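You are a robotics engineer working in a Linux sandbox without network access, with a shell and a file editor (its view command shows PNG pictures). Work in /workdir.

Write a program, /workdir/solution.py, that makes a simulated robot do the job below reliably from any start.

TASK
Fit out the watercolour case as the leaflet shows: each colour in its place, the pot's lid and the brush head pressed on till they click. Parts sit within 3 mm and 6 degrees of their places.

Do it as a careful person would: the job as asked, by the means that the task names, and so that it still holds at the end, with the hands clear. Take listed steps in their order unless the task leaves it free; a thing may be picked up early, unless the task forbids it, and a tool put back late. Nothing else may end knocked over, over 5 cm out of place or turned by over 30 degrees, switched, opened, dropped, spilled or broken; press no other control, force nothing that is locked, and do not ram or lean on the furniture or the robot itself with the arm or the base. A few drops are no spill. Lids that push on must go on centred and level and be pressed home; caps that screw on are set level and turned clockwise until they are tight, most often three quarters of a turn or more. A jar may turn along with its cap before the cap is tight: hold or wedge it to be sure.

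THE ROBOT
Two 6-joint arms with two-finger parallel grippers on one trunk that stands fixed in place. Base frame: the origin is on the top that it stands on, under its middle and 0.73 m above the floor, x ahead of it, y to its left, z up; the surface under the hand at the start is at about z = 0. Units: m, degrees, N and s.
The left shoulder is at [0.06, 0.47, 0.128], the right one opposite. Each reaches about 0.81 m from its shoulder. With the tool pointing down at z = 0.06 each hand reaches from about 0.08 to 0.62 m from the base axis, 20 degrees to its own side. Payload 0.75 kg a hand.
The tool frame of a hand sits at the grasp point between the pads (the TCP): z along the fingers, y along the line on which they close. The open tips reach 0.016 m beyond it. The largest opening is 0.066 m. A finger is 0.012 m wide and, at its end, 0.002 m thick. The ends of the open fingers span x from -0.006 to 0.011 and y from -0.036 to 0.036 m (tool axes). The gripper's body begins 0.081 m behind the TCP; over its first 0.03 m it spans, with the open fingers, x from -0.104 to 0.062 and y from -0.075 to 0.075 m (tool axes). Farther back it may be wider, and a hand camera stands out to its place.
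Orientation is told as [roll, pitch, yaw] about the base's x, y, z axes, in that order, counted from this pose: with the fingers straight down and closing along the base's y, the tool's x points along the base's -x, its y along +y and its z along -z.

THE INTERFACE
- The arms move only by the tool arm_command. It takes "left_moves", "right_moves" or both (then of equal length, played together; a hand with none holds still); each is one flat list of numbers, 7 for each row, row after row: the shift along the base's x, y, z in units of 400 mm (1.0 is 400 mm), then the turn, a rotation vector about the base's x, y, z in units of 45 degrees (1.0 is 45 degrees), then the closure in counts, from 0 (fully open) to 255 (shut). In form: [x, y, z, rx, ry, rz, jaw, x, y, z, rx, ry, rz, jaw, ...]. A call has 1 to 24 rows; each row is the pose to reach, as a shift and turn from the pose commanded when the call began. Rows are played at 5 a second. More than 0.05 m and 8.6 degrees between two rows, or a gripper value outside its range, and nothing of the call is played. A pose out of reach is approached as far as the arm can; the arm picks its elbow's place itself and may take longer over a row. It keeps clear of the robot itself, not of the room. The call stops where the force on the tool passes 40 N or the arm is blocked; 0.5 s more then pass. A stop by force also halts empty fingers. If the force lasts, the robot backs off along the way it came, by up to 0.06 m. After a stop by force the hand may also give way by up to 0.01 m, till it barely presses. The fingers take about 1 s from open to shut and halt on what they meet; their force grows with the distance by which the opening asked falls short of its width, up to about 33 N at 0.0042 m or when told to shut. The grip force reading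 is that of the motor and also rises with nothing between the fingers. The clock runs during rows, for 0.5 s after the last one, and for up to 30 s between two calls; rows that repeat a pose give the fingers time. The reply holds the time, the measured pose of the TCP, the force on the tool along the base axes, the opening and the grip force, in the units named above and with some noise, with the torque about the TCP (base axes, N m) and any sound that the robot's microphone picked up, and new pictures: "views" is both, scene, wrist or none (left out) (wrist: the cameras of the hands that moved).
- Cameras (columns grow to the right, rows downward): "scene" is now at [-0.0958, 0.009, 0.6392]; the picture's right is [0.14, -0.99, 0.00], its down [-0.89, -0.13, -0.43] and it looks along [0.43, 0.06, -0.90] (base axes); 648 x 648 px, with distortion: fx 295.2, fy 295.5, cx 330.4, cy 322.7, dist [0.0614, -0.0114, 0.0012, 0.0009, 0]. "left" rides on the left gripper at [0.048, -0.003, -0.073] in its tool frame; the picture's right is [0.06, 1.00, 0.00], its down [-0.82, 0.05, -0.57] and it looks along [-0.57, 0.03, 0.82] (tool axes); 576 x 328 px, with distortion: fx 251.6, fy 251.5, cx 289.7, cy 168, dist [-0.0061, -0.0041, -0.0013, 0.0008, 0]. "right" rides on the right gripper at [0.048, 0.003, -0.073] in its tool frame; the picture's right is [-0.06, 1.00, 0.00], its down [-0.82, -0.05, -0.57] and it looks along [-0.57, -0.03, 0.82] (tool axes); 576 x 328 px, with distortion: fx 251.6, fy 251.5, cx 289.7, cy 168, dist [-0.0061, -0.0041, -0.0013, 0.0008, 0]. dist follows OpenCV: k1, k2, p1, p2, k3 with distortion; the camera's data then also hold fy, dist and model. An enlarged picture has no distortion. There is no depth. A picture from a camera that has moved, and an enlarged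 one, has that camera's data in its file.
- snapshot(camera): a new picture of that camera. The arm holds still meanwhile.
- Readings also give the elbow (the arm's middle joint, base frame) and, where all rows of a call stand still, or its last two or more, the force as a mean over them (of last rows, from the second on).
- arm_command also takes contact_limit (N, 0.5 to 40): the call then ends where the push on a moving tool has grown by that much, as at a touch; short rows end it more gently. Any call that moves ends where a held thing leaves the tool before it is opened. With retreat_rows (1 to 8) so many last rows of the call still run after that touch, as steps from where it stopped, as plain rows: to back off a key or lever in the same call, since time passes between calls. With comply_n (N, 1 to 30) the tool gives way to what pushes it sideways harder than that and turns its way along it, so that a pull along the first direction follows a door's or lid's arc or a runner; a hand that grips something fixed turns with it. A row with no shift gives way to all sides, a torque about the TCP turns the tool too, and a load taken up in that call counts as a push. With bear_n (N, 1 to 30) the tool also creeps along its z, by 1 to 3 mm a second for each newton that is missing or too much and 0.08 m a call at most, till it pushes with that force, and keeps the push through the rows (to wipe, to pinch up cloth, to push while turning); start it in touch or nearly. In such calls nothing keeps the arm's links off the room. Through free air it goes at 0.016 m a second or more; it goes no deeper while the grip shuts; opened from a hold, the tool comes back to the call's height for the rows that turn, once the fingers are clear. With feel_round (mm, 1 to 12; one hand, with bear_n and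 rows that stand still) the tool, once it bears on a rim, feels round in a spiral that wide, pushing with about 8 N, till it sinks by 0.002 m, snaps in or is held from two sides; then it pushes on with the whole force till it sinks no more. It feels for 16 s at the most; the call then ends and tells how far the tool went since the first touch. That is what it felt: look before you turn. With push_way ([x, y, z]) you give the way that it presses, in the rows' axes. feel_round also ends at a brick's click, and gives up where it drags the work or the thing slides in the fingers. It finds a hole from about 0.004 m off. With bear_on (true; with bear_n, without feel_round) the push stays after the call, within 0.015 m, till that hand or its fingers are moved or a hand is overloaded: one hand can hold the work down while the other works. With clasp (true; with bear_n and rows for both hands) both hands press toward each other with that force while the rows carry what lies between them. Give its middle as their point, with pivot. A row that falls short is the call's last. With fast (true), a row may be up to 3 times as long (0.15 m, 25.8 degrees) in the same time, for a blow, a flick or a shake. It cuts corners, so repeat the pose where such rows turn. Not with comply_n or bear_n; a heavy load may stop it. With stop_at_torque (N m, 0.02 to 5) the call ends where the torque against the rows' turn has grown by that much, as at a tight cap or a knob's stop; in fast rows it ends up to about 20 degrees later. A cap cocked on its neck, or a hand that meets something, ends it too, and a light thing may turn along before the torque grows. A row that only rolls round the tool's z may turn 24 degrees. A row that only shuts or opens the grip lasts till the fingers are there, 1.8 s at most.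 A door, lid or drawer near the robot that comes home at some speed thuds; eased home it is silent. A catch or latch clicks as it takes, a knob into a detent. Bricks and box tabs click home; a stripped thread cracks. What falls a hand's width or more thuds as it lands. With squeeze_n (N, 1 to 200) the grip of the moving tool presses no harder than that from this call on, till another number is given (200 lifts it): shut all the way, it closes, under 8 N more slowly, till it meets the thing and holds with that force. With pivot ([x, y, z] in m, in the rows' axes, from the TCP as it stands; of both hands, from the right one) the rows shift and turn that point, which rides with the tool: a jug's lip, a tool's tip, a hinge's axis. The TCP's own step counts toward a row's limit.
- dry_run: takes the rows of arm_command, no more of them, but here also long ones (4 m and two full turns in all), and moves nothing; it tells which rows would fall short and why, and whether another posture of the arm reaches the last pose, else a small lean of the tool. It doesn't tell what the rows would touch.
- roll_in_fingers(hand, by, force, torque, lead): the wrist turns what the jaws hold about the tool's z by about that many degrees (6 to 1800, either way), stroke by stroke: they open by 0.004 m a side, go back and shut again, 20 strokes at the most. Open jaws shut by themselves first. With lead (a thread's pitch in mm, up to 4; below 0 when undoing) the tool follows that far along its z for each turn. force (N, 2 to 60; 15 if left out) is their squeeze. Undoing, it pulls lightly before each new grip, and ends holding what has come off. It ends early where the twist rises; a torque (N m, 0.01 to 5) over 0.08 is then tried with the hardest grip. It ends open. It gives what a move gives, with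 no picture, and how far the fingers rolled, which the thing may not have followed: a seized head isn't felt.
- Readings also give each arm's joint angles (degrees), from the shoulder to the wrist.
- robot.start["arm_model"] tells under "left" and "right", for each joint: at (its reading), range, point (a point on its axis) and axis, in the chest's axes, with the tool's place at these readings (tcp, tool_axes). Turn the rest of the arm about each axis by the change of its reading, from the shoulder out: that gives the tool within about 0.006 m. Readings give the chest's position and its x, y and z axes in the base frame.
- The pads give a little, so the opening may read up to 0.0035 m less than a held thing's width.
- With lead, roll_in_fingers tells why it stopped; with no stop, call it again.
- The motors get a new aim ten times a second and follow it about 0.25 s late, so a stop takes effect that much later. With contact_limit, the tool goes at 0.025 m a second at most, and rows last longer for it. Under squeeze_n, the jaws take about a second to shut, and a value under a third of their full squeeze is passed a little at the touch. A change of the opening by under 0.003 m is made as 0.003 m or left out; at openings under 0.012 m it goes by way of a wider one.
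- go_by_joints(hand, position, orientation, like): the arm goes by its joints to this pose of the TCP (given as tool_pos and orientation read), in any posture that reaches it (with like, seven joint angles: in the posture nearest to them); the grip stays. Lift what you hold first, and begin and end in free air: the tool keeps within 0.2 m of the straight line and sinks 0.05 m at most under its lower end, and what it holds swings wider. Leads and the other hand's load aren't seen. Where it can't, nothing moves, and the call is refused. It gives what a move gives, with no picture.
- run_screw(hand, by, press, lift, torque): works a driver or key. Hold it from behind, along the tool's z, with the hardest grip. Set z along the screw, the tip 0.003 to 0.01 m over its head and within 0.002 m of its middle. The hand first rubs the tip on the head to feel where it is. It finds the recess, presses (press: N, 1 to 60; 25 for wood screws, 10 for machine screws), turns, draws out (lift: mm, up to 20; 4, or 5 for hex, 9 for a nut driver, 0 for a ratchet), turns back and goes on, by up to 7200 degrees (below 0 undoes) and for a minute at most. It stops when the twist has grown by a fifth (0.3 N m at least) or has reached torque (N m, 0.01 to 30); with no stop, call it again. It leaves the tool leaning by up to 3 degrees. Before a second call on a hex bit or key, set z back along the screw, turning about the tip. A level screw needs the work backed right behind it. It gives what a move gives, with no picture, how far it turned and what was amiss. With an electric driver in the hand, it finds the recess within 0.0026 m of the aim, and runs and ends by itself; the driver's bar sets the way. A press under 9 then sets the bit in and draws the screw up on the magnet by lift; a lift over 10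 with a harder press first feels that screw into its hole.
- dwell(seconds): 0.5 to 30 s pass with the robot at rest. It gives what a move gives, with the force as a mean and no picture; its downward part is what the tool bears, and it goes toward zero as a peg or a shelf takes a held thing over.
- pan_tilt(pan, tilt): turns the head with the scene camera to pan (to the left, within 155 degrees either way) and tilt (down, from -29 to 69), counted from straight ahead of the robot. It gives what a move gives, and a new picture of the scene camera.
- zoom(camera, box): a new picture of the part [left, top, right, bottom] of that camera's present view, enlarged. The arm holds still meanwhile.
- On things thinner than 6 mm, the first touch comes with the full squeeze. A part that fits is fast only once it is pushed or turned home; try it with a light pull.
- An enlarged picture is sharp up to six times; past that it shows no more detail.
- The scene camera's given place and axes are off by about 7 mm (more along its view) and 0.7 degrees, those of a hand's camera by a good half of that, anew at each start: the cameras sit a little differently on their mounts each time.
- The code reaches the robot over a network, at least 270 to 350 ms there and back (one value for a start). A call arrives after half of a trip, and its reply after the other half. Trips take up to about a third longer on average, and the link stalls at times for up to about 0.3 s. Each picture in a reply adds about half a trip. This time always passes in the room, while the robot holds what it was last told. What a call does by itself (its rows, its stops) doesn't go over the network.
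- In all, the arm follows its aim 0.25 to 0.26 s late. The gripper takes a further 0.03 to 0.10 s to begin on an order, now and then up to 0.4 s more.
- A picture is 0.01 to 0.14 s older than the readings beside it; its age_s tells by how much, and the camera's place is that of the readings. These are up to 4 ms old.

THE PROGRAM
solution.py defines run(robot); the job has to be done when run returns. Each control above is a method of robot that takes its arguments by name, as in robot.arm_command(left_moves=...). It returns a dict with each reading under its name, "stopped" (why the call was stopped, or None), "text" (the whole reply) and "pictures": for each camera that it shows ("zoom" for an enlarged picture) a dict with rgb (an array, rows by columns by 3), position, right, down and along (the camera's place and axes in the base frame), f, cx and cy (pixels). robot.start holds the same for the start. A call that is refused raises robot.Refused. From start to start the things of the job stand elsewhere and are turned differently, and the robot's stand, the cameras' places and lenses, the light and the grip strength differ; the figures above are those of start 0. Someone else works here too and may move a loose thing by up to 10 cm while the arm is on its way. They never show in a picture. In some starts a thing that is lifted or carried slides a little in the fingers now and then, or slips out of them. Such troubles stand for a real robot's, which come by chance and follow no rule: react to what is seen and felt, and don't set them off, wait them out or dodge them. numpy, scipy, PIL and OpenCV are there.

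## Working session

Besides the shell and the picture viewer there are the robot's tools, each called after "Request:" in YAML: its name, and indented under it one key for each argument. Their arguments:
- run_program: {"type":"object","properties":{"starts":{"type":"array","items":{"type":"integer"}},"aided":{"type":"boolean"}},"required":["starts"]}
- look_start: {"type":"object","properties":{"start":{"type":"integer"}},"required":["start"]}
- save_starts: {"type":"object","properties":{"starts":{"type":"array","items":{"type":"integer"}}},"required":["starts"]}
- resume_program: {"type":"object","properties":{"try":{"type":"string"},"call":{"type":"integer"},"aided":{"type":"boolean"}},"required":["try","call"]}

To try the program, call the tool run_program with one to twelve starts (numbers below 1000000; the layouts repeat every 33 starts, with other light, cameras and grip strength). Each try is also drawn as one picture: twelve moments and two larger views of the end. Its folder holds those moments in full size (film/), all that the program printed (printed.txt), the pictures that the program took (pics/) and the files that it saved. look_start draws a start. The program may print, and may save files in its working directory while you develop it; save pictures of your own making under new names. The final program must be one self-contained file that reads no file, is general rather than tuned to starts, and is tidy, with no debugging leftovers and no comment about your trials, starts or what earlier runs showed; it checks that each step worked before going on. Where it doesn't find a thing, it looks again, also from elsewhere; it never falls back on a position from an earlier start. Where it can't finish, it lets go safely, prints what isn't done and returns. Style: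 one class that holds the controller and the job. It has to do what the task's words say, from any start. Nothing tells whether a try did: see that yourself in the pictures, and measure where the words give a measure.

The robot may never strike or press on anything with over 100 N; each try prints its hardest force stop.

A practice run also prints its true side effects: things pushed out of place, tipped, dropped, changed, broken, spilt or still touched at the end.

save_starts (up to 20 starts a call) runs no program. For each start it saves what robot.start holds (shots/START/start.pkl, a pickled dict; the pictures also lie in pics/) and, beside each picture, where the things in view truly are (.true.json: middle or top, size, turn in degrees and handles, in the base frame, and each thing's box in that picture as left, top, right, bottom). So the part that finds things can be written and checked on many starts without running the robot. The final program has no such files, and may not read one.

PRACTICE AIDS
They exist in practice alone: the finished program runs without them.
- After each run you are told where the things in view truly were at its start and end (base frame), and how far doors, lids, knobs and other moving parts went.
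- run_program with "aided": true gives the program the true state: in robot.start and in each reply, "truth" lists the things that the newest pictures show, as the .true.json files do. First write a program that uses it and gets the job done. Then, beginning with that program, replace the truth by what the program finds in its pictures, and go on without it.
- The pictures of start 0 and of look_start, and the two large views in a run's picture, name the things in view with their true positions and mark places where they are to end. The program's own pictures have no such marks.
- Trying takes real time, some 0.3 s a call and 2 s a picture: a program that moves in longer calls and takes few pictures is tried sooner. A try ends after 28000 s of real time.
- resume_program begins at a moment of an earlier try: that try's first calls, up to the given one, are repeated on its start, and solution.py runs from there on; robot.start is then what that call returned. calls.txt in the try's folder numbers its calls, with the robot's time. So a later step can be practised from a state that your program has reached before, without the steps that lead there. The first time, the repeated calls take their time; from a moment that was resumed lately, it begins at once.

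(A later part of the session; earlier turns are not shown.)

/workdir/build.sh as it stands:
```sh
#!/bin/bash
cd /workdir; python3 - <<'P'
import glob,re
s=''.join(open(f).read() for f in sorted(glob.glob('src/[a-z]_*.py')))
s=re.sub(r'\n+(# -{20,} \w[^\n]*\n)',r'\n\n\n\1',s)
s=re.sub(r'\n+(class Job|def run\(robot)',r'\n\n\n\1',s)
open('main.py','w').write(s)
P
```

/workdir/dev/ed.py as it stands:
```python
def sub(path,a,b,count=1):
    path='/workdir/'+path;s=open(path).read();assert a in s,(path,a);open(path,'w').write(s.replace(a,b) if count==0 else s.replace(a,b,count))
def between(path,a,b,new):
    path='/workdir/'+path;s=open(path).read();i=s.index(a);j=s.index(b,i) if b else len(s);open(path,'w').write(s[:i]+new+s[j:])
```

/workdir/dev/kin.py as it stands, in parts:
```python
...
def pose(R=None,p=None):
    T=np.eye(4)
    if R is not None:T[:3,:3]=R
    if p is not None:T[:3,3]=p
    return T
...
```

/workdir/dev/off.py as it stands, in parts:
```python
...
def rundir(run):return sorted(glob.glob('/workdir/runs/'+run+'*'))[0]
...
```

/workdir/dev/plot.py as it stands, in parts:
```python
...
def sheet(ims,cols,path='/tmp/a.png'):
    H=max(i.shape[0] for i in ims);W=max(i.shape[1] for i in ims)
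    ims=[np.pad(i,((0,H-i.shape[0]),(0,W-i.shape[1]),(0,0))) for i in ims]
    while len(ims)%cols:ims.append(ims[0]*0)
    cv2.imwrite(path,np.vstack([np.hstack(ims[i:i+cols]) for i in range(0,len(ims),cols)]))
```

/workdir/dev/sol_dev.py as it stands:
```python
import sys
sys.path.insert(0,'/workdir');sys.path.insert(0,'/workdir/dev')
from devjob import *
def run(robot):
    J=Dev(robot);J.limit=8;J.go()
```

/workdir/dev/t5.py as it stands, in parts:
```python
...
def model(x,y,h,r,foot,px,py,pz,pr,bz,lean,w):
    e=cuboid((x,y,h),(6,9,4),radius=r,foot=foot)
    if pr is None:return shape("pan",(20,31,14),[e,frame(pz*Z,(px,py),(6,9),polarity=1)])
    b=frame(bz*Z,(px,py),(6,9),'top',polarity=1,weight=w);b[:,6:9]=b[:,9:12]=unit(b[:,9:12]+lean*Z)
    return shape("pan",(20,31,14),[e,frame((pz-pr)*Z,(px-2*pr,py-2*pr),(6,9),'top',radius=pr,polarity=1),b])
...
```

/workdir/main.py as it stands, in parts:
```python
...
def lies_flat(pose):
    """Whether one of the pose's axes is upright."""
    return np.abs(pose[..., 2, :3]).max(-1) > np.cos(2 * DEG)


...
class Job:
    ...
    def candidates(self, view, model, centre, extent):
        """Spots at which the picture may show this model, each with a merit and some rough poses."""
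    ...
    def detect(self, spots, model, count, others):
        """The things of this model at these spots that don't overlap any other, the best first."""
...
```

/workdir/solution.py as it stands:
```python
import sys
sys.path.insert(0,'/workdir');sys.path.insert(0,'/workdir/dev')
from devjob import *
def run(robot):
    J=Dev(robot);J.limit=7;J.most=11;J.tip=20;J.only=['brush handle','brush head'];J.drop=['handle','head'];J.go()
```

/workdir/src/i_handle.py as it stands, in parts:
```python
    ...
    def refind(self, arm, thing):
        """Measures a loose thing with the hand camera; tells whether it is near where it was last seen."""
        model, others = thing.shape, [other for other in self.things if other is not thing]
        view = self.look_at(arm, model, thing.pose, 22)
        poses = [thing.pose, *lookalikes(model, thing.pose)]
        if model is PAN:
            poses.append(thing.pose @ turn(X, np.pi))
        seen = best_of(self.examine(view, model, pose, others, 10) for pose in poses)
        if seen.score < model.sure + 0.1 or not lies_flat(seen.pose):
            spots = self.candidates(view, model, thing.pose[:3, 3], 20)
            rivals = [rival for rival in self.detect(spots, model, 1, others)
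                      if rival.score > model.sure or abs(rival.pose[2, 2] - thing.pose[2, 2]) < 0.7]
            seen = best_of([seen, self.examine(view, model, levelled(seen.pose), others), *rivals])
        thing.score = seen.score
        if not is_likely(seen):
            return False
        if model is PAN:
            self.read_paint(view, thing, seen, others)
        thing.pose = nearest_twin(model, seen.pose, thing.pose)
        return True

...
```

Request:
run_program:
  starts: [80,82,83,79]
  aided: true

```text
start 80: the program ran to its end; ended at 1244 s after 465 calls; force stops 0; side effects: none; picture: runs/042_start80/film.png
truly, at the start (base frame, m): pan carrier middle [0.551, -0.204, 0.015], turned -172.0 degrees; pan carrier middle [0.367, -0.224, 0.018], turned -178.0 degrees; yellow paint pan middle [0.158, 0.344, 0.007], turned -44.0 degrees; orange paint pan middle [0.201, 0.233, 0.019], turned 20.0 degrees; red paint pan middle [0.389, 0.524, 0.007], turned 84.0 degrees; pink paint pan middle [0.29, 0.512, 0.01], turned -94.0 degrees; purple paint pan middle [0.313, 0.254, 0.019], turned 35.0 degrees; blue paint pan middle [0.306, 0.448, 0.019], turned 145.0 degrees; teal paint pan middle [0.227, 0.151, 0.019], turned -4.0 degrees; green paint pan middle [0.23, 0.392, 0.019], turned 155.0 degrees; beige paint pan middle [0.509, 0.516, 0.007], turned -27.0 degrees; brown paint pan middle [0.332, 0.32, 0.019], turned -116.0 degrees; grey paint pan middle [0.466, 0.519, 0.007], turned 158.0 degrees; black paint pan middle [0.514, 0.272, 0.019], turned -41.0 degrees; mixing dish middle [0.212, -0.023, 0.021], turned 83.0 degrees; blotting block middle [0.194, 0.061, 0.021], turned 153.0 degrees
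truly, at the end (base frame, m): pan carrier middle [0.551, -0.204, 0.015], turned -172.0 degrees; pan carrier middle [0.424, -0.225, 0.018], turned -73.0 degrees; yellow paint pan middle [0.158, 0.344, 0.007], turned -44.0 degrees; orange paint pan middle [0.201, 0.233, 0.019], turned 20.0 degrees; red paint pan middle [0.389, 0.524, 0.007], turned 84.0 degrees; pink paint pan middle [0.29, 0.512, 0.01], turned -94.0 degrees; purple paint pan middle [0.313, 0.254, 0.019], turned 35.0 degrees; blue paint pan middle [0.306, 0.448, 0.019], turned 145.0 degrees; teal paint pan middle [0.227, 0.151, 0.019], turned -4.0 degrees; green paint pan middle [0.23, 0.392, 0.019], turned 155.0 degrees; beige paint pan middle [0.509, 0.516, 0.007], turned -27.0 degrees; brown paint pan middle [0.332, 0.32, 0.019], turned -116.0 degrees; grey paint pan middle [0.466, 0.519, 0.007], turned 158.0 degrees; black paint pan middle [0.514, 0.272, 0.019], turned -41.0 degrees; mixing dish middle [0.212, -0.023, 0.021], turned 83.0 degrees; blotting block middle [0.194, 0.061, 0.021], turned 153.0 degrees

start 82: the program ran to its end; ended at 1072 s after 333 calls; force stops 1, the hardest at 40 N; side effects: none; picture: runs/042_start82/film.png
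truly, at the start (base frame, m): pan carrier middle [0.475, -0.133, 0.018], turned -90.0 degrees; pan carrier middle [0.41, -0.109, 0.018], turned 93.0 degrees; yellow paint pan middle [0.204, 0.191, 0.019], turned -167.0 degrees; orange paint pan middle [0.264, 0.319, 0.019], turned 87.0 degrees; red paint pan middle [0.348, 0.459, 0.019], turned 111.0 degrees; pink paint pan middle [0.416, 0.575, 0.007], turned 73.0 degrees; purple paint pan middle [0.181, 0.269, 0.007], turned -72.0 degrees; blue paint pan middle [0.48, 0.309, 0.019], turned -71.0 degrees; teal paint pan middle [0.496, 0.138, 0.019], turned 125.0 degrees; green paint pan middle [0.481, 0.565, 0.01], turned -142.0 degrees; beige paint pan middle [0.405, 0.298, 0.019], turned 57.0 degrees; brown paint pan middle [0.506, 0.392, 0.019], turned -131.0 degrees; grey paint pan middle [0.487, 0.234, 0.019], turned -36.0 degrees; black paint pan middle [0.402, 0.4, 0.019], turned 154.0 degrees; mixing dish middle [0.558, -0.188, 0.009], turned 67.0 degrees; blotting block middle [0.276, -0.179, 0.023], turned 99.0 degrees
truly, at the end (base frame, m): pan carrier middle [0.475, -0.133, 0.018], turned -90.0 degrees; pan carrier middle [0.41, -0.109, 0.018], turned 93.0 degrees; yellow paint pan middle [0.204, 0.191, 0.019], turned -167.0 degrees; orange paint pan middle [0.264, 0.319, 0.019], turned 87.0 degrees; red paint pan middle [0.348, 0.459, 0.019], turned 111.0 degrees; pink paint pan middle [0.416, 0.575, 0.007], turned 73.0 degrees; purple paint pan middle [0.181, 0.269, 0.007], turned -72.0 degrees; blue paint pan middle [0.48, 0.309, 0.019], turned -71.0 degrees; teal paint pan middle [0.496, 0.138, 0.019], turned 125.0 degrees; green paint pan middle [0.481, 0.565, 0.01], turned -142.0 degrees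; beige paint pan middle [0.405, 0.298, 0.019], turned 57.0 degrees; brown paint pan middle [0.506, 0.392, 0.019], turned -131.0 degrees; grey paint pan middle [0.487, 0.234, 0.019], turned -36.0 degrees; black paint pan middle [0.305, 0.392, 0.019], turned 161.0 degrees; mixing dish middle [0.558, -0.188, 0.009], turned 67.0 degrees; blotting block middle [0.276, -0.179, 0.023], turned 99.0 degrees

start 83: the program ran to its end; ended at 822 s after 378 calls; force stops 0; side effects: none; picture: runs/042_start83/film.png
truly, at the start (base frame, m): pan carrier middle [0.603, -0.293, 0.006], turned -131.0 degrees; pan carrier middle [0.405, -0.233, 0.018], turned -90.0 degrees; yellow paint pan middle [0.207, 0.467, 0.007], turned -81.0 degrees; orange paint pan middle [0.383, 0.274, 0.019], turned -42.0 degrees; red paint pan middle [0.217, 0.117, 0.019], turned 77.0 degrees; pink paint pan middle [0.361, 0.339, 0.019], turned -67.0 degrees; purple paint pan middle [0.329, 0.265, 0.019], turned -155.0 degrees; blue paint pan middle [0.301, 0.472, 0.007], turned -139.0 degrees; teal paint pan middle [0.443, 0.495, 0.007], turned 147.0 degrees; green paint pan middle [0.346, 0.194, 0.019], turned -100.0 degrees; beige paint pan middle [0.496, 0.366, 0.019], turned -23.0 degrees; brown paint pan middle [0.509, 0.467, 0.007], turned -168.0 degrees; grey paint pan middle [0.501, 0.071, 0.019], turned -99.0 degrees; black paint pan middle [0.515, 0.228, 0.019], turned -110.0 degrees; mixing dish middle [0.309, -0.194, 0.021], turned -27.0 degrees; blotting block middle [0.195, -0.012, 0.022], turned -51.0 degrees
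truly, at the end (base frame, m): pan carrier middle [0.603, -0.293, 0.006], turned -131.0 degrees; pan carrier middle [0.405, -0.233, 0.018], turned -90.0 degrees; yellow paint pan middle [0.207, 0.467, 0.007], turned -81.0 degrees; orange paint pan middle [0.383, 0.274, 0.019], turned -42.0 degrees; red paint pan middle [0.217, 0.117, 0.019], turned 77.0 degrees; pink paint pan middle [0.361, 0.339, 0.019], turned -67.0 degrees; purple paint pan middle [0.329, 0.265, 0.019], turned -155.0 degrees; blue paint pan middle [0.301, 0.472, 0.007], turned -139.0 degrees; teal paint pan middle [0.443, 0.495, 0.007], turned 147.0 degrees; green paint pan middle [0.346, 0.194, 0.019], turned -100.0 degrees; beige paint pan middle [0.496, 0.366, 0.019], turned -23.0 degrees; brown paint pan middle [0.509, 0.467, 0.007], turned -168.0 degrees; grey paint pan middle [0.501, 0.071, 0.019], turned -99.0 degrees; black paint pan middle [0.515, 0.228, 0.019], turned -110.0 degrees; mixing dish middle [0.309, -0.194, 0.021], turned -27.0 degrees; blotting block middle [0.194, -0.012, 0.021], turned -51.0 degrees

start 79: the program ran to its end; ended at 646 s after 284 calls; force stops 0; side effects: none; picture: runs/042_start79/film.png
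truly, at the start (base frame, m): pan carrier middle [0.538, -0.235, 0.016], turned -167.0 degrees; pan carrier middle [0.419, -0.213, 0.018], turned -90.0 degrees; yellow paint pan middle [0.443, 0.339, 0.019], turned -66.0 degrees; orange paint pan middle [0.233, 0.378, 0.019], turned -82.0 degrees; red paint pan middle [0.182, 0.297, 0.01], turned 169.0 degrees; pink paint pan middle [0.183, 0.412, 0.012], turned 66.0 degrees; purple paint pan middle [0.47, 0.392, 0.019], turned 71.0 degrees; blue paint pan middle [0.212, 0.162, 0.019], turned -148.0 degrees; teal paint pan middle [0.236, 0.431, 0.019], turned 85.0 degrees; green paint pan middle [0.328, 0.279, 0.019], turned -171.0 degrees; beige paint pan middle [0.407, 0.235, 0.019], turned -66.0 degrees; brown paint pan middle [0.525, 0.371, 0.016], turned 58.0 degrees; grey paint pan middle [0.527, 0.32, 0.015], turned 101.0 degrees; black paint pan middle [0.214, 0.475, 0.007], turned -73.0 degrees; mixing dish middle [0.178, -0.285, 0.015], turned 121.0 degrees; blotting block middle [0.314, -0.145, 0.023], turned -39.0 degrees
truly, at the end (base frame, m): pan carrier middle [0.538, -0.235, 0.016], turned -167.0 degrees; pan carrier middle [0.419, -0.213, 0.018], turned -90.0 degrees; yellow paint pan middle [0.443, 0.339, 0.019], turned -66.0 degrees; orange paint pan middle [0.233, 0.378, 0.019], turned -82.0 degrees; red paint pan middle [0.152, 0.25, 0.01], turned 168.0 degrees; pink paint pan middle [0.183, 0.412, 0.012], turned 66.0 degrees; purple paint pan middle [0.47, 0.392, 0.019], turned 71.0 degrees; blue paint pan middle [0.212, 0.162, 0.019], turned -148.0 degrees; teal paint pan middle [0.236, 0.431, 0.019], turned 85.0 degrees; green paint pan middle [0.328, 0.279, 0.019], turned -171.0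 degrees; beige paint pan middle [0.407, 0.235, 0.019], turned -66.0 degrees; brown paint pan middle [0.526, 0.371, 0.016], turned 57.0 degrees; grey paint pan middle [0.527, 0.321, 0.015], turned 100.0 degrees; black paint pan middle [0.214, 0.475, 0.007], turned -73.0 degrees; mixing dish middle [0.178, -0.285, 0.015], turned 121.0 degrees; blotting block middle [0.314, -0.145, 0.023], turned -39.0 degrees
```

```bash
cd /workdir; for r in runs/042_start*; do echo == $r; grep -hE "TROUBLE|SHORT|STOPPED|EXC|END|CHECK|REVIEW.*False|NOT HOME|HEARD|refind|== plan|took" $r/log.txt | cut -c1-170; done
```

```text
== runs/042_start79
27 266s == plan brush handle right final 2.09 lean [22. 22.] [ 350. -323.   52.] [329. -48.  61.]
28 281s refind 0.86 [-1.5  2.1 -0.3  0.4  0.3  0. ]
28 292s took 10.40 12.00
28 304s TROUBLE DROP emulated
31 383s == plan brush handle right final 8.46 lean [30. 60.] [ 380. -231.   18.] [329. -48.  61.]
32 398s refind 0.56 [-1.7  1.9 -0.8  0.   0.   0.1]
32 412s took 10.40 12.00
40 448s CHECK brush handle True 0.74 [-0.2 -0.2 -0.   0.1  0.2  0. ]
40 448s == plan brush head right final 3.40 lean [23. 22.] [ 269. -324.   41.] [329. -48. 119.]
41 459s refind 0.84 [-3.1  2.7  0.6  0.7  0.6 -0.1]
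41 473s took 10.90 12.00
41 484s TROUBLE DROP emulated
44 563s == plan brush head right final 3.25 lean [22. 22.] [ 275. -294.   41.] [329. -48. 119.]
45 579s refind 0.89 [-0.6  2.4  0.2  0.7 -0.3 -0.1]
45 592s took 10.90 12.00
49 612s HEARD snap
51 621s CHECK brush head True 0.73 [ 0.6 -1.2  0.7 -0.6  0.2  0.1]
51 628s REVIEW brush head False 0.62 [ 0.4  0.1  3.8  0.9  8.8 -0.1]
54 638s CHECK brush head True 0.78 [ 0.1  0.6  0.3 -0.8  1.   0. ]
54 646s EXC 'done'
54 646s END real 594 cpu 155 []
== runs/042_start80
17 172s == plan brush handle right final 2.13 lean [22. 22.] [ 339. -281.   52.] [321.  -4.  61.]
18 187s refind 0.81 [-2.7  1.5 -0.1  0.   0.2  0.1]
18 198s took 10.50 12.00
18 211s TROUBLE DROP emulated
20 295s == plan brush handle right final 2.10 lean [22. 22.] [ 363. -255.   53.] [321.  -4.  61.]
21 306s refind 0.17 [0. 0. 0. 0. 0. 0.]
21 306s TROUBLE the handle is not where it was
23 388s == plan brush handle right stage 19.95 lean [33. 15.] [ 363. -256.   18.] [ 454. -118.   18.]
24 427s refind 0.47 [-1.   2.   8.9 12.1 12.3  0.4]
24 427s == plan brush handle right stage 15.84 lean [23.  0.] [ 362. -254.   27.] [ 247. -136.   18.]
25 461s refind 0.50 [-11.5   3.   -9.   84.7 119.  -67.1]
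25 461s == plan brush handle right stage 6.81 lean [0. 0.] [ 372. -219.   18.] [ 426. -222.   18.]
26 497s refind 0.74 [-3.2  0.   0.1 -0.1  0.7 -0.1]
26 507s took 37.50 38.00
27 525s TROUBLE the fingers can't get at the brush handle
28 616s == plan brush handle right stage 16.00 lean [8. 8.] [ 388. -238.   18.] [272. -76.  18.]
29 659s refind 0.36 [-3.3  1.9 -0.4 -0.4 -0.5  0. ]
29 671s took 10.50 12.00
30 695s == plan brush handle right final 12.31 lean [30. 60.] [273. -73.  18.] [321.  -4.  61.]
31 729s refind 0.47 [ 2.4 -1.5 34.7 -2.4 90.2 -0.2]
31 729s == plan brush handle right final 5.89 lean [22. 22.] [275. -75.  52.] [321.  -4.  61.]
32 736s refind 0.07 [0. 0. 0. 0. 0. 0.]
32 736s TROUBLE the handle is not where it was
42 891s == plan brush handle left final 13.05 lean [30. 60.] [277. -78.  18.] [321.  -4.  61.]
43 936s refind 0.36 [-1.4  4.9 -1.  -0.   0.3 -0.9]
43 957s took 10.50 12.00
57 1079s CHECK brush handle True 0.78 [ 1.3  0.5  0.3 -1.2  0.3  0. ]
57 1079s == plan brush head right final 3.27 lean [22. 22.] [ 255. -278.   41.] [321.  -4. 119.]
58 1093s refind 0.86 [-1.9  3.2  0.7  0.3  0.4  0. ]
58 1107s took 11.00 12.00
58 1117s TROUBLE DROP emulated
59 1176s == plan brush head right final 3.23 lean [22. 22.] [ 256. -270.   41.] [321.  -4. 119.]
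60 1189s refind 0.85 [-1.6  3.3  0.5  0.2  0.4  0. ]
60 1201s took 11.00 12.00
64 1228s HEARD snap
66 1237s CHECK brush head True 0.80 [ 0.1 -0.6  1.2 -1.7 -0.1 -0.1]
67 1243s EXC 'done'
67 1243s END real 1262 cpu 536 []
== runs/042_start82
26 263s == plan brush handle right final 2.19 lean [22. 22.] [ 339. -244.   52.] [324.  30.  61.]
27 276s refind 0.81 [-1.1  1.5 -0.2  0.3 -0.1  0.1]
27 286s took 10.50 12.00
27 299s TROUBLE DROP emulated
28 358s == plan brush handle right stage 13.33 lean [1. 0.] [ 357. -242.   18.] [316. -93.  18.]
29 395s refind 0.49 [ -14.2    6.1   -0.6 -133.4  -16.1 -117.3]
29 395s == plan brush handle right final 9.05 lean [30. 60.] [ 343. -236.   18.] [324.  30.  61.]
30 406s refind 0.45 [  3.2   1.5  10.9 165.4  20.8  25.2]
30 406s == plan brush handle right stage 13.22 lean [6. 8.] [ 346. -235.   29.] [272. -88.  18.]
31 445s refind 0.50 [  -3.1   -5.   -10.7 -163.6  -22.6  -35.7]
31 445s == plan brush handle right final 9.89 lean [30. 60.] [ 343. -240.   18.] [324.  30.  61.]
32 484s refind 0.43 [  2.9  -1.    0.3  22.8   3.3 177.7]
32 484s == plan brush handle right stage 14.64 lean [1. 0.] [ 346. -241.   18.] [ 361. -227.   18.]
33 522s refind 0.56 [ 0.1 -5.7 -0.3  0.2  0.  -0.3]
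33 535s took 31.50 12.00
33 535s TROUBLE the right hand is held up
34 594s == plan brush handle right stage 15.76 lean [8. 8.] [ 358. -244.   18.] [ 268. -107.   18.]
35 634s refind 0.49 [ -7.2  14.4  34.6 -89.3 -11.2  -0.5]
35 634s == plan brush handle right final 6.87 lean [22. 22.] [ 351. -229.   52.] [324.  31.  61.]
36 640s refind 0.15 [0. 0. 0. 0. 0. 0.]
36 640s TROUBLE the handle is not where it was
38 716s == plan brush handle right stage 16.34 lean [0. 0.] [ 358. -243.   18.] [321. -72.  18.]
39 756s refind 0.52 [-14.1  -1.2   0.7  -0.3  -0.    0.3]
39 756s == plan brush handle right stage 16.77 lean [15. 15.] [ 344. -245.   18.] [295. -90.  18.]
40 789s refind 0.50 [ 1.3  4.8 -0.4 -0.  -0.   0.1]
40 799s took 30.80 12.00
40 799s TROUBLE the right hand is held up
40 800s STOPPED stopped in row 2 (right hand): the force on the tool passed its limit at 40 N (the readings are from after the stop); the commanded pose is now the measur
40 800s TROUBLE stopped in row 2 (right hand): the force on the tool passed its limit at 40 N (the readings are from after the stop); the commanded pose is now the measur
53 990s == plan brush handle right stage 16.75 lean [1. 0.] [ 358. -242.   18.] [ 346. -119.   18.]
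54 1033s refind 0.47 [ -14.     6.1   -0.7 -128.4  -15.7 -122.8]
54 1033s == plan brush handle right final 13.12 lean [30. 60.] [ 344. -236.   18.] [324.  31.  61.]
55 1072s refind 0.38 [  1.8  -4.8   0.2  74.8   8.6 162.4]
55 1072s EXC 'too many tries'
55 1072s END real 1160 cpu 591 ['brush handle', 'brush head']
== runs/042_start83
17 172s == plan brush handle right final 2.15 lean [23. 22.] [ 345. -345.   52.] [327. -66.  61.]
18 178s refind 0.83 [-4.8  4.2 -0.1  0.   0.1  0. ]
18 178s == plan brush handle right final 2.19 lean [23. 22.] [ 340. -341.   52.] [327. -66.  61.]
19 182s refind 0.82 [ 0.1 -0.1 -0.  -0.1 -0.1 -0. ]
19 198s took 10.50 12.00
19 210s TROUBLE DROP emulated
22 288s == plan brush handle right final 8.46 lean [30. 60.] [ 330. -272.   18.] [327. -66.  61.]
23 294s refind 0.37 [ -1.4 -11.3  -0.5 -63.2   2.3 168. ]
23 294s == plan brush handle right stage 14.33 lean [4. 0.] [ 328. -283.   17.] [ 337. -276.   18.]
24 332s refind 0.34 [   2.    12.8    0.1  -37.2    1.6 -175.3]
24 332s == plan brush handle right final 10.56 lean [30. 60.] [ 330. -270.   17.] [327. -66.  61.]
25 369s refind 0.36 [-0.5 -2.   0.3 -0.   0.  -2.5]
25 387s took 10.50 12.00
31 424s   NOT HOME [-0.1  1.7 15.5 -1.3 -0.2 -0.1]
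35 446s   NOT HOME [ 0.8 -1.3 15.5  0.4  0.2  0.1]
39 471s   NOT HOME [-1.4  1.  15.3 -0.6 -0.4  0.2]
43 500s   NOT HOME [-0.   0.  15.  -0.8 -0.1 -0.1]
47 519s   NOT HOME [ 0.2  0.4 15.1  0.  -0.7 -0.1]
49 521s TROUBLE the brush handle sits badly in the hand
51 610s == plan brush handle left final 4.27 lean [23. 23.] [223. -93.  52.] [327. -66.  61.]
52 625s refind 0.78 [ 0.8 -2.3  0.9  0.1 -0.  -0.1]
52 636s took 10.50 12.00
60 672s CHECK brush handle True 0.80 [-0.1 -0.2 -0.3  0.1  0.   0. ]
60 672s == plan brush head right final 3.36 lean [23. 22.] [ 259. -340.   41.] [327. -66. 119.]
61 686s refind 0.87 [ 1.   3.2  0.4  0.2  0.1 -0. ]
61 702s took 11.10 12.00
61 713s TROUBLE DROP emulated
62 766s == plan brush head right final 3.28 lean [23. 22.] [ 265. -315.   41.] [327. -66. 119.]
63 772s refind 0.93 [ 1.9 -0.   0.1  0.2 -0.1 -0. ]
63 783s took 11.10 12.00
67 805s HEARD snap
69 814s CHECK brush head True 0.78 [ 0.3 -0.9  0.9 -0.6  0.  -0.1]
70 821s EXC 'done'
70 821s END real 774 cpu 212 []
```

```bash
cd /workdir/dev; python3 - <<'E'
from off import *
out=[]
for run,ns in (('042_start82',[29,30,31,32,33,35,39,40]),('042_start80',[24,25,29,31,43]),('042_start83',[23,24,25])):
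    for n in ns:
        im=cv2.imread(f'{rundir(run)}/dbg/{n:03d}_refind.png');out.append(im[:, 100:476])
sheet(out,4)
E
```

```text
(no output)
```

View /tmp/a.png

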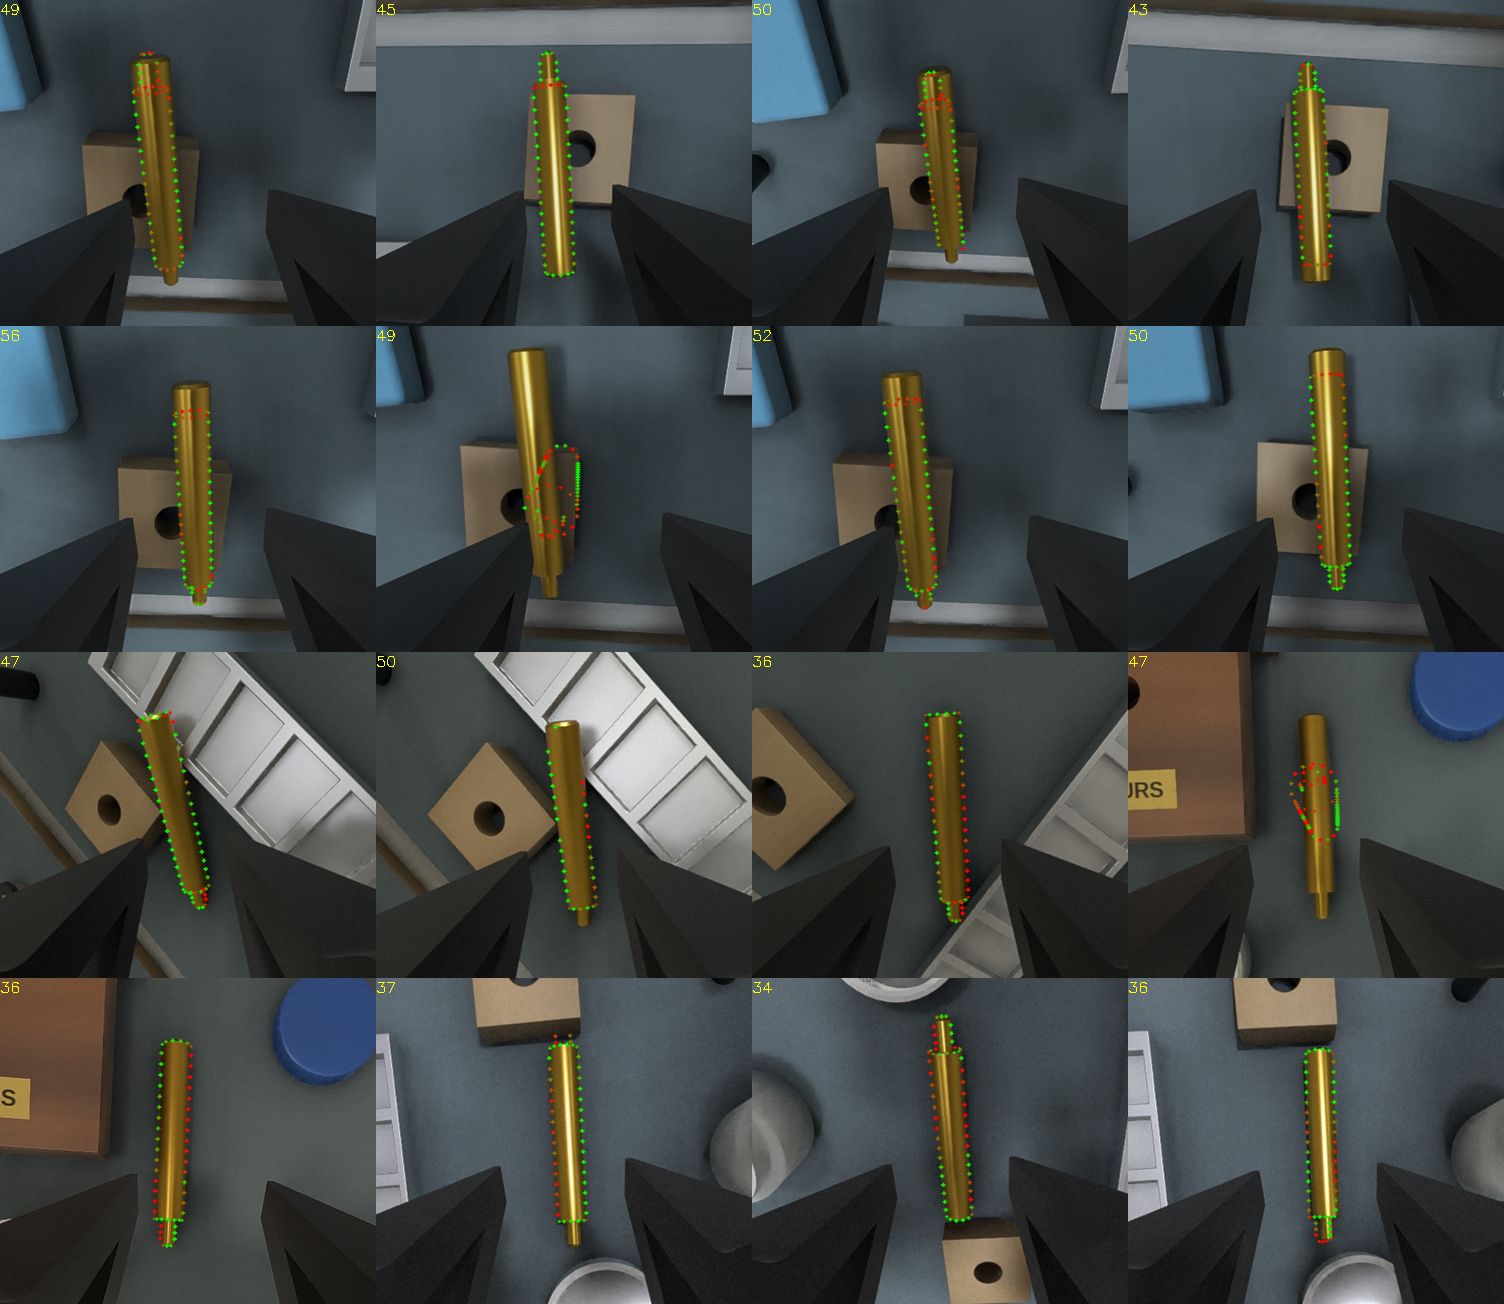

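```bash
cd /workdir; PYTHONPATH=dev python3 - <<'E'
from ed import *
sub('src/i_handle.py','''        if seen.score < model.sure + 0.1 or not lies_flat(seen.pose):
            spots = self.candidates(view, model, thing.pose[:3, 3], 20)
            rivals = [rival for rival in self.detect(spots, model, 1, others)
                      if rival.score > model.sure or abs(rival.pose[2, 2] - thing.pose[2, 2]) < 0.7]
''','''        plain = model.sure + 0.1
        if seen.score < plain or not lies_flat(seen.pose):
            spots = self.candidates(view, model, thing.pose[:3, 3], 20)
            rivals = [rival for rival in self.detect(spots, model, 1, others)
                      if rival.score > plain or abs(rival.pose[2, 2] - thing.pose[2, 2]) < 0.7]
''')
E
./build.sh; cp dev/sol_dev.py solution.py; python3 -c "import main"
```

```text
(no output)
```

Request:
run_program:
  starts: [19,13,84,85,99,100,101,102]
  aided: true

```text
start 19: the program ran to its end; ended at 1478 s after 856 calls; force stops 0; side effects: none; picture: runs/043_start19/film.png
truly, at the start (base frame, m): pan carrier middle [0.555, -0.266, 0.014], turned -31.0 degrees; pan carrier middle [0.405, -0.233, 0.018], turned -90.0 degrees; yellow paint pan middle [0.504, 0.059, 0.019], turned 116.0 degrees; orange paint pan middle [0.557, 0.292, 0.007], turned 47.0 degrees; red paint pan middle [0.154, 0.23, 0.007], turned -64.0 degrees; pink paint pan middle [0.204, 0.215, 0.019], turned 112.0 degrees; purple paint pan middle [0.296, 0.428, 0.019], turned 89.0 degrees; blue paint pan middle [0.236, 0.487, 0.007], turned 131.0 degrees; teal paint pan middle [0.269, 0.379, 0.019], turned 115.0 degrees; green paint pan middle [0.203, 0.171, 0.019], turned -62.0 degrees; beige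 paint pan middle [0.237, 0.082, 0.019], turned 5.0 degrees; brown paint pan middle [0.492, 0.284, 0.019], turned 8.0 degrees; grey paint pan middle [0.328, 0.472, 0.007], turned -124.0 degrees; black paint pan middle [0.216, 0.409, 0.019], turned 114.0 degrees; mixing dish middle [0.168, -0.073, 0.009], turned -168.0 degrees; blotting block middle [0.257, -0.208, 0.023], turned -4.0 degrees
truly, at the end (base frame, m): pan carrier middle [0.357, 0.069, 0.039], turned 89.0 degrees; pan carrier middle [0.417, 0.069, 0.039], turned 90.0 degrees; yellow paint pan middle [0.418, 0.133, 0.047], turned 90.0 degrees; orange paint pan middle [0.418, 0.108, 0.047], turned -90.0 degrees; red paint pan middle [0.417, 0.082, 0.047], turned 90.0 degrees; pink paint pan middle [0.417, 0.056, 0.047], turned 90.0 degrees; purple paint pan middle [0.417, 0.03, 0.047], turned -90.0 degrees; blue paint pan middle [0.417, 0.004, 0.047], turned -90.0 degrees; teal paint pan middle [0.358, 0.134, 0.047], turned 89.0 degrees; green paint pan middle [0.358, 0.108, 0.047], turned -90.0 degrees; beige paint pan middle [0.357, 0.083, 0.047], turned -90.0 degrees; brown paint pan middle [0.357, 0.057, 0.047], turned -91.0 degrees; grey paint pan middle [0.357, 0.03, 0.047], turned -91.0 degrees; black paint pan middle [0.357, 0.005, 0.047], turned -91.0 degrees; mixing dish middle [0.3, 0.12, 0.04], turned 173.0 degrees; blotting block middle [0.3, 0.044, 0.041], turned -91.0 degrees
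The case is fitted out.

start 13: the program ran to its end; ended at 1899 s after 1077 calls; force stops 0; side effects: none; picture: runs/043_start13/film.png
truly, at the start (base frame, m): pan carrier middle [0.538, -0.235, 0.016], turned -167.0 degrees; pan carrier middle [0.419, -0.213, 0.018], turned -90.0 degrees; yellow paint pan middle [0.443, 0.339, 0.019], turned -66.0 degrees; orange paint pan middle [0.233, 0.378, 0.019], turned -82.0 degrees; red paint pan middle [0.182, 0.297, 0.01], turned 169.0 degrees; pink paint pan middle [0.183, 0.412, 0.012], turned 66.0 degrees; purple paint pan middle [0.47, 0.392, 0.019], turned 71.0 degrees; blue paint pan middle [0.212, 0.162, 0.019], turned -148.0 degrees; teal paint pan middle [0.236, 0.431, 0.019], turned 85.0 degrees; green paint pan middle [0.328, 0.279, 0.019], turned -171.0 degrees; beige paint pan middle [0.407, 0.235, 0.019], turned -66.0 degrees; brown paint pan middle [0.525, 0.371, 0.016], turned 58.0 degrees; grey paint pan middle [0.527, 0.32, 0.015], turned 101.0 degrees; black paint pan middle [0.214, 0.475, 0.007], turned -73.0 degrees; mixing dish middle [0.178, -0.285, 0.015], turned 121.0 degrees; blotting block middle [0.314, -0.145, 0.023], turned -39.0 degrees
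truly, at the end (base frame, m): pan carrier middle [0.356, 0.069, 0.039], turned -90.0 degrees; pan carrier middle [0.416, 0.07, 0.039], turned 90.0 degrees; yellow paint pan middle [0.416, 0.135, 0.047], turned -90.0 degrees; orange paint pan middle [0.416, 0.108, 0.047], turned -90.0 degrees; red paint pan middle [0.416, 0.082, 0.047], turned 90.0 degrees; pink paint pan middle [0.416, 0.057, 0.047], turned 90.0 degrees; purple paint pan middle [0.416, 0.03, 0.047], turned 90.0 degrees; blue paint pan middle [0.415, 0.005, 0.047], turned -90.0 degrees; teal paint pan middle [0.356, 0.134, 0.047], turned 90.0 degrees; green paint pan middle [0.356, 0.108, 0.047], turned 90.0 degrees; beige paint pan middle [0.356, 0.082, 0.047], turned -90.0 degrees; brown paint pan middle [0.356, 0.056, 0.047], turned -90.0 degrees; grey paint pan middle [0.356, 0.03, 0.047], turned 90.0 degrees; black paint pan middle [0.356, 0.004, 0.047], turned 90.0 degrees; mixing dish middle [0.299, 0.12, 0.04], turned 17.0 degrees; blotting block middle [0.297, 0.043, 0.041], turned -90.0 degrees
The case is fitted out.

start 84: the program ran to its end; ended at 1521 s after 890 calls; force stops 0; side effects: none; picture: runs/043_start84/film.png
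truly, at the start (base frame, m): pan carrier middle [0.494, -0.25, 0.018], turned -70.0 degrees; pan carrier middle [0.4, -0.113, 0.018], turned 11.0 degrees; yellow paint pan middle [0.47, 0.526, 0.007], turned -18.0 degrees; orange paint pan middle [0.383, 0.514, 0.01], turned 89.0 degrees; red paint pan middle [0.486, 0.143, 0.019], turned -19.0 degrees; pink paint pan middle [0.324, 0.459, 0.019], turned 147.0 degrees; purple paint pan middle [0.244, 0.501, 0.014], turned -2.0 degrees; blue paint pan middle [0.251, 0.325, 0.019], turned -84.0 degrees; teal paint pan middle [0.479, 0.474, 0.019], turned -13.0 degrees; green paint pan middle [0.153, 0.145, 0.007], turned 103.0 degrees; beige paint pan middle [0.399, 0.331, 0.019], turned 36.0 degrees; brown paint pan middle [0.297, 0.343, 0.019], turned 84.0 degrees; grey paint pan middle [0.232, 0.215, 0.019], turned -166.0 degrees; black paint pan middle [0.493, 0.344, 0.019], turned 135.0 degrees; mixing dish middle [0.173, -0.28, 0.009], turned 108.0 degrees; blotting block middle [0.156, 0.063, 0.011], turned 168.0 degrees
truly, at the end (base frame, m): pan carrier middle [0.356, 0.12, 0.039], turned 90.0 degrees; pan carrier middle [0.416, 0.12, 0.039], turned 90.0 degrees; yellow paint pan middle [0.416, 0.184, 0.047], turned -90.0 degrees; orange paint pan middle [0.416, 0.159, 0.047], turned -90.0 degrees; red paint pan middle [0.416, 0.133, 0.047], turned -90.0 degrees; pink paint pan middle [0.416, 0.106, 0.047], turned 90.0 degrees; purple paint pan middle [0.416, 0.081, 0.047], turned 89.0 degrees; blue paint pan middle [0.416, 0.055, 0.047], turned 90.0 degrees; teal paint pan middle [0.356, 0.185, 0.047], turned -90.0 degrees; green paint pan middle [0.356, 0.158, 0.047], turned 90.0 degrees; beige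 paint pan middle [0.356, 0.133, 0.047], turned -90.0 degrees; brown paint pan middle [0.356, 0.107, 0.047], turned 90.0 degrees; grey paint pan middle [0.356, 0.081, 0.047], turned 90.0 degrees; black paint pan middle [0.356, 0.055, 0.047], turned 90.0 degrees; mixing dish middle [0.299, 0.169, 0.04], turned -9.0 degrees; blotting block middle [0.299, 0.094, 0.041], turned 90.0 degrees
The case is fitted out.

start 85: the program ran to its end; ended at 1850 s after 1012 calls; force stops 0; side effects: none; picture: runs/043_start85/film.png
truly, at the start (base frame, m): pan carrier middle [0.555, -0.266, 0.014], turned -31.0 degrees; pan carrier middle [0.405, -0.233, 0.018], turned -90.0 degrees; yellow paint pan middle [0.504, 0.059, 0.019], turned 116.0 degrees; orange paint pan middle [0.557, 0.292, 0.007], turned 47.0 degrees; red paint pan middle [0.154, 0.23, 0.007], turned -64.0 degrees; pink paint pan middle [0.204, 0.215, 0.019], turned 112.0 degrees; purple paint pan middle [0.296, 0.428, 0.019], turned 89.0 degrees; blue paint pan middle [0.236, 0.487, 0.007], turned 131.0 degrees; teal paint pan middle [0.269, 0.379, 0.019], turned 115.0 degrees; green paint pan middle [0.203, 0.171, 0.019], turned -62.0 degrees; beige paint pan middle [0.237, 0.082, 0.019], turned 5.0 degrees; brown paint pan middle [0.492, 0.284, 0.019], turned 8.0 degrees; grey paint pan middle [0.328, 0.472, 0.007], turned -124.0 degrees; black paint pan middle [0.216, 0.409, 0.019], turned 114.0 degrees; mixing dish middle [0.168, -0.073, 0.009], turned -168.0 degrees; blotting block middle [0.257, -0.208, 0.023], turned -4.0 degrees
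truly, at the end (base frame, m): pan carrier middle [0.357, 0.07, 0.039], turned 90.0 degrees; pan carrier middle [0.417, 0.07, 0.039], turned 90.0 degrees; yellow paint pan middle [0.418, 0.134, 0.047], turned 90.0 degrees; orange paint pan middle [0.417, 0.109, 0.047], turned -91.0 degrees; red paint pan middle [0.417, 0.083, 0.047], turned 89.0 degrees; pink paint pan middle [0.417, 0.057, 0.047], turned 89.0 degrees; purple paint pan middle [0.417, 0.031, 0.047], turned -90.0 degrees; blue paint pan middle [0.417, 0.005, 0.047], turned -91.0 degrees; teal paint pan middle [0.358, 0.135, 0.047], turned 89.0 degrees; green paint pan middle [0.357, 0.109, 0.047], turned -90.0 degrees; beige paint pan middle [0.357, 0.083, 0.047], turned -90.0 degrees; brown paint pan middle [0.357, 0.057, 0.047], turned -91.0 degrees; grey paint pan middle [0.357, 0.031, 0.047], turned -91.0 degrees; black paint pan middle [0.356, 0.005, 0.047], turned -90.0 degrees; mixing dish middle [0.3, 0.119, 0.04], turned 172.0 degrees; blotting block middle [0.3, 0.043, 0.041], turned -90.0 degrees
The case is fitted out.

start 99: the program ran to its end; ended at 2116 s after 1061 calls; force stops 0; side effects: none; picture: runs/043_start99/film.png
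truly, at the start (base frame, m): pan carrier middle [0.512, -0.074, 0.018], turned -91.0 degrees; pan carrier middle [0.185, -0.22, 0.013], turned -91.0 degrees; yellow paint pan middle [0.213, 0.203, 0.019], turned 167.0 degrees; orange paint pan middle [0.177, 0.283, 0.007], turned 138.0 degrees; red paint pan middle [0.3, 0.349, 0.019], turned -47.0 degrees; pink paint pan middle [0.394, 0.52, 0.007], turned -74.0 degrees; purple paint pan middle [0.209, 0.091, 0.019], turned 162.0 degrees; blue paint pan middle [0.259, 0.456, 0.019], turned -21.0 degrees; teal paint pan middle [0.226, 0.272, 0.019], turned 163.0 degrees; green paint pan middle [0.545, 0.379, 0.007], turned 55.0 degrees; beige paint pan middle [0.32, 0.455, 0.019], turned 7.0 degrees; brown paint pan middle [0.464, 0.502, 0.014], turned -58.0 degrees; grey paint pan middle [0.539, 0.423, 0.01], turned 154.0 degrees; black paint pan middle [0.388, 0.455, 0.019], turned 28.0 degrees; mixing dish middle [0.372, -0.171, 0.021], turned 10.0 degrees; blotting block middle [0.28, -0.168, 0.023], turned 167.0 degrees
truly, at the end (base frame, m): pan carrier middle [0.416, 0.121, 0.039], turned 90.0 degrees; pan carrier middle [0.356, 0.121, 0.039], turned 90.0 degrees; yellow paint pan middle [0.415, 0.186, 0.047], turned 90.0 degrees; orange paint pan middle [0.416, 0.16, 0.047], turned 90.0 degrees; red paint pan middle [0.415, 0.134, 0.047], turned -90.0 degrees; pink paint pan middle [0.415, 0.108, 0.047], turned 90.0 degrees; purple paint pan middle [0.416, 0.082, 0.047], turned 90.0 degrees; blue paint pan middle [0.416, 0.057, 0.047], turned 90.0 degrees; teal paint pan middle [0.355, 0.186, 0.047], turned 90.0 degrees; green paint pan middle [0.355, 0.16, 0.047], turned -90.0 degrees; beige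 paint pan middle [0.355, 0.134, 0.047], turned -89.0 degrees; brown paint pan middle [0.356, 0.108, 0.047], turned 90.0 degrees; grey paint pan middle [0.356, 0.082, 0.047], turned 90.0 degrees; black paint pan middle [0.356, 0.056, 0.047], turned -90.0 degrees; mixing dish middle [0.298, 0.171, 0.04], turned -75.0 degrees; blotting block middle [0.298, 0.093, 0.041], turned 90.0 degrees
The case is fitted out.

start 100: the program ran to its end; ended at 1412 s after 896 calls; force stops 0; side effects: none; picture: runs/043_start100/film.png
truly, at the start (base frame, m): pan carrier middle [0.471, -0.199, 0.018], turned 82.0 degrees; pan carrier middle [0.405, -0.183, 0.018], turned -90.0 degrees; yellow paint pan middle [0.34, 0.5, 0.015], turned -145.0 degrees; orange paint pan middle [0.205, 0.328, 0.019], turned 159.0 degrees; red paint pan middle [0.539, 0.415, 0.007], turned 172.0 degrees; pink paint pan middle [0.242, 0.513, 0.007], turned 30.0 degrees; purple paint pan middle [0.389, 0.467, 0.019], turned 173.0 degrees; blue paint pan middle [0.389, 0.349, 0.019], turned -96.0 degrees; teal paint pan middle [0.221, 0.396, 0.019], turned 170.0 degrees; green paint pan middle [0.291, 0.453, 0.019], turned 76.0 degrees; beige paint pan middle [0.324, 0.26, 0.019], turned 42.0 degrees; brown paint pan middle [0.435, 0.471, 0.019], turned 10.0 degrees; grey paint pan middle [0.49, 0.406, 0.019], turned 25.0 degrees; black paint pan middle [0.163, 0.222, 0.007], turned 93.0 degrees; mixing dish middle [0.32, -0.135, 0.021], turned -169.0 degrees; blotting block middle [0.206, 0.141, 0.023], turned -31.0 degrees
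truly, at the end (base frame, m): pan carrier middle [0.356, 0.12, 0.039], turned 90.0 degrees; pan carrier middle [0.416, 0.121, 0.039], turned -90.0 degrees; yellow paint pan middle [0.416, 0.186, 0.047], turned 90.0 degrees; orange paint pan middle [0.416, 0.159, 0.047], turned 90.0 degrees; red paint pan middle [0.416, 0.133, 0.047], turned 90.0 degrees; pink paint pan middle [0.416, 0.108, 0.047], turned 90.0 degrees; purple paint pan middle [0.416, 0.082, 0.047], turned 90.0 degrees; blue paint pan middle [0.416, 0.056, 0.047], turned 90.0 degrees; teal paint pan middle [0.355, 0.185, 0.047], turned 90.0 degrees; green paint pan middle [0.355, 0.159, 0.047], turned -90.0 degrees; beige paint pan middle [0.356, 0.133, 0.047], turned -89.0 degrees; brown paint pan middle [0.356, 0.107, 0.047], turned -90.0 degrees; grey paint pan middle [0.356, 0.082, 0.047], turned -90.0 degrees; black paint pan middle [0.356, 0.056, 0.047], turned 90.0 degrees; mixing dish middle [0.299, 0.17, 0.04], turned -127.0 degrees; blotting block middle [0.299, 0.094, 0.041], turned -90.0 degrees
The case is fitted out.

start 101: the program ran to its end; ended at 1781 s after 972 calls; force stops 0; side effects: none; picture: runs/043_start101/film.png
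truly, at the start (base frame, m): pan carrier middle [0.522, -0.249, 0.018], turned 26.0 degrees; pan carrier middle [0.391, -0.242, 0.018], turned -98.0 degrees; yellow paint pan middle [0.457, 0.3, 0.019], turned -40.0 degrees; orange paint pan middle [0.525, 0.485, 0.017], turned -108.0 degrees; red paint pan middle [0.356, 0.498, 0.015], turned -180.0 degrees; pink paint pan middle [0.187, 0.346, 0.013], turned 114.0 degrees; purple paint pan middle [0.372, 0.285, 0.019], turned -78.0 degrees; blue paint pan middle [0.34, 0.438, 0.019], turned 152.0 degrees; teal paint pan middle [0.242, 0.514, 0.007], turned 128.0 degrees; green paint pan middle [0.418, 0.362, 0.019], turned -16.0 degrees; beige paint pan middle [0.209, 0.085, 0.019], turned 9.0 degrees; brown paint pan middle [0.202, 0.206, 0.019], turned 28.0 degrees; grey paint pan middle [0.159, 0.264, 0.007], turned -117.0 degrees; black paint pan middle [0.393, 0.546, 0.007], turned -142.0 degrees; mixing dish middle [0.32, -0.104, 0.021], turned -147.0 degrees; blotting block middle [0.175, -0.162, 0.017], turned -167.0 degrees
truly, at the end (base frame, m): pan carrier middle [0.358, 0.12, 0.039], turned 90.0 degrees; pan carrier middle [0.418, 0.121, 0.039], turned -90.0 degrees; yellow paint pan middle [0.418, 0.185, 0.047], turned -91.0 degrees; orange paint pan middle [0.417, 0.16, 0.047], turned -90.0 degrees; red paint pan middle [0.417, 0.134, 0.047], turned 90.0 degrees; pink paint pan middle [0.417, 0.108, 0.047], turned -90.0 degrees; purple paint pan middle [0.417, 0.082, 0.047], turned -91.0 degrees; blue paint pan middle [0.418, 0.056, 0.047], turned 90.0 degrees; teal paint pan middle [0.358, 0.185, 0.047], turned 90.0 degrees; green paint pan middle [0.358, 0.159, 0.047], turned -90.0 degrees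; beige paint pan middle [0.358, 0.134, 0.047], turned -91.0 degrees; brown paint pan middle [0.358, 0.107, 0.047], turned 90.0 degrees; grey paint pan middle [0.358, 0.081, 0.047], turned 90.0 degrees; black paint pan middle [0.358, 0.056, 0.047], turned 90.0 degrees; mixing dish middle [0.3, 0.169, 0.04], turned 93.0 degrees; blotting block middle [0.299, 0.093, 0.041], turned 90.0 degrees
The case is fitted out.

start 102: the program ran to its end; ended at 1402 s after 829 calls; force stops 0; side effects: none; picture: runs/043_start102/film.png
truly, at the start (base frame, m): pan carrier middle [0.531, -0.268, 0.017], turned -27.0 degrees; pan carrier middle [0.405, -0.233, 0.018], turned -90.0 degrees; yellow paint pan middle [0.504, 0.097, 0.019], turned 173.0 degrees; orange paint pan middle [0.336, 0.353, 0.019], turned 82.0 degrees; red paint pan middle [0.204, 0.212, 0.019], turned -15.0 degrees; pink paint pan middle [0.261, 0.308, 0.019], turned -131.0 degrees; purple paint pan middle [0.22, 0.261, 0.019], turned -113.0 degrees; blue paint pan middle [0.544, 0.35, 0.007], turned -2.0 degrees; teal paint pan middle [0.219, 0.441, 0.019], turned -10.0 degrees; green paint pan middle [0.164, 0.338, 0.007], turned -161.0 degrees; beige paint pan middle [0.487, 0.201, 0.019], turned 95.0 degrees; brown paint pan middle [0.547, 0.274, 0.007], turned -96.0 degrees; grey paint pan middle [0.363, 0.212, 0.019], turned -133.0 degrees; black paint pan middle [0.27, 0.228, 0.019], turned 176.0 degrees; mixing dish middle [0.211, -0.002, 0.021], turned 158.0 degrees; blotting block middle [0.18, -0.285, 0.017], turned -74.0 degrees
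truly, at the end (base frame, m): pan carrier middle [0.357, 0.07, 0.039], turned 90.0 degrees; pan carrier middle [0.417, 0.071, 0.039], turned 90.0 degrees; yellow paint pan middle [0.417, 0.135, 0.047], turned 90.0 degrees; orange paint pan middle [0.417, 0.11, 0.047], turned 90.0 degrees; red paint pan middle [0.417, 0.083, 0.047], turned 90.0 degrees; pink paint pan middle [0.417, 0.058, 0.047], turned -90.0 degrees; purple paint pan middle [0.417, 0.032, 0.047], turned 90.0 degrees; blue paint pan middle [0.417, 0.006, 0.047], turned -91.0 degrees; teal paint pan middle [0.357, 0.135, 0.047], turned -90.0 degrees; green paint pan middle [0.358, 0.109, 0.047], turned -91.0 degrees; beige paint pan middle [0.358, 0.082, 0.047], turned 90.0 degrees; brown paint pan middle [0.357, 0.057, 0.047], turned -90.0 degrees; grey paint pan middle [0.358, 0.03, 0.047], turned -90.0 degrees; black paint pan middle [0.358, 0.004, 0.047], turned -90.0 degrees; mixing dish middle [0.3, 0.12, 0.04], turned 169.0 degrees; blotting block middle [0.299, 0.044, 0.041], turned 90.0 degrees
The case is fitted out.
```

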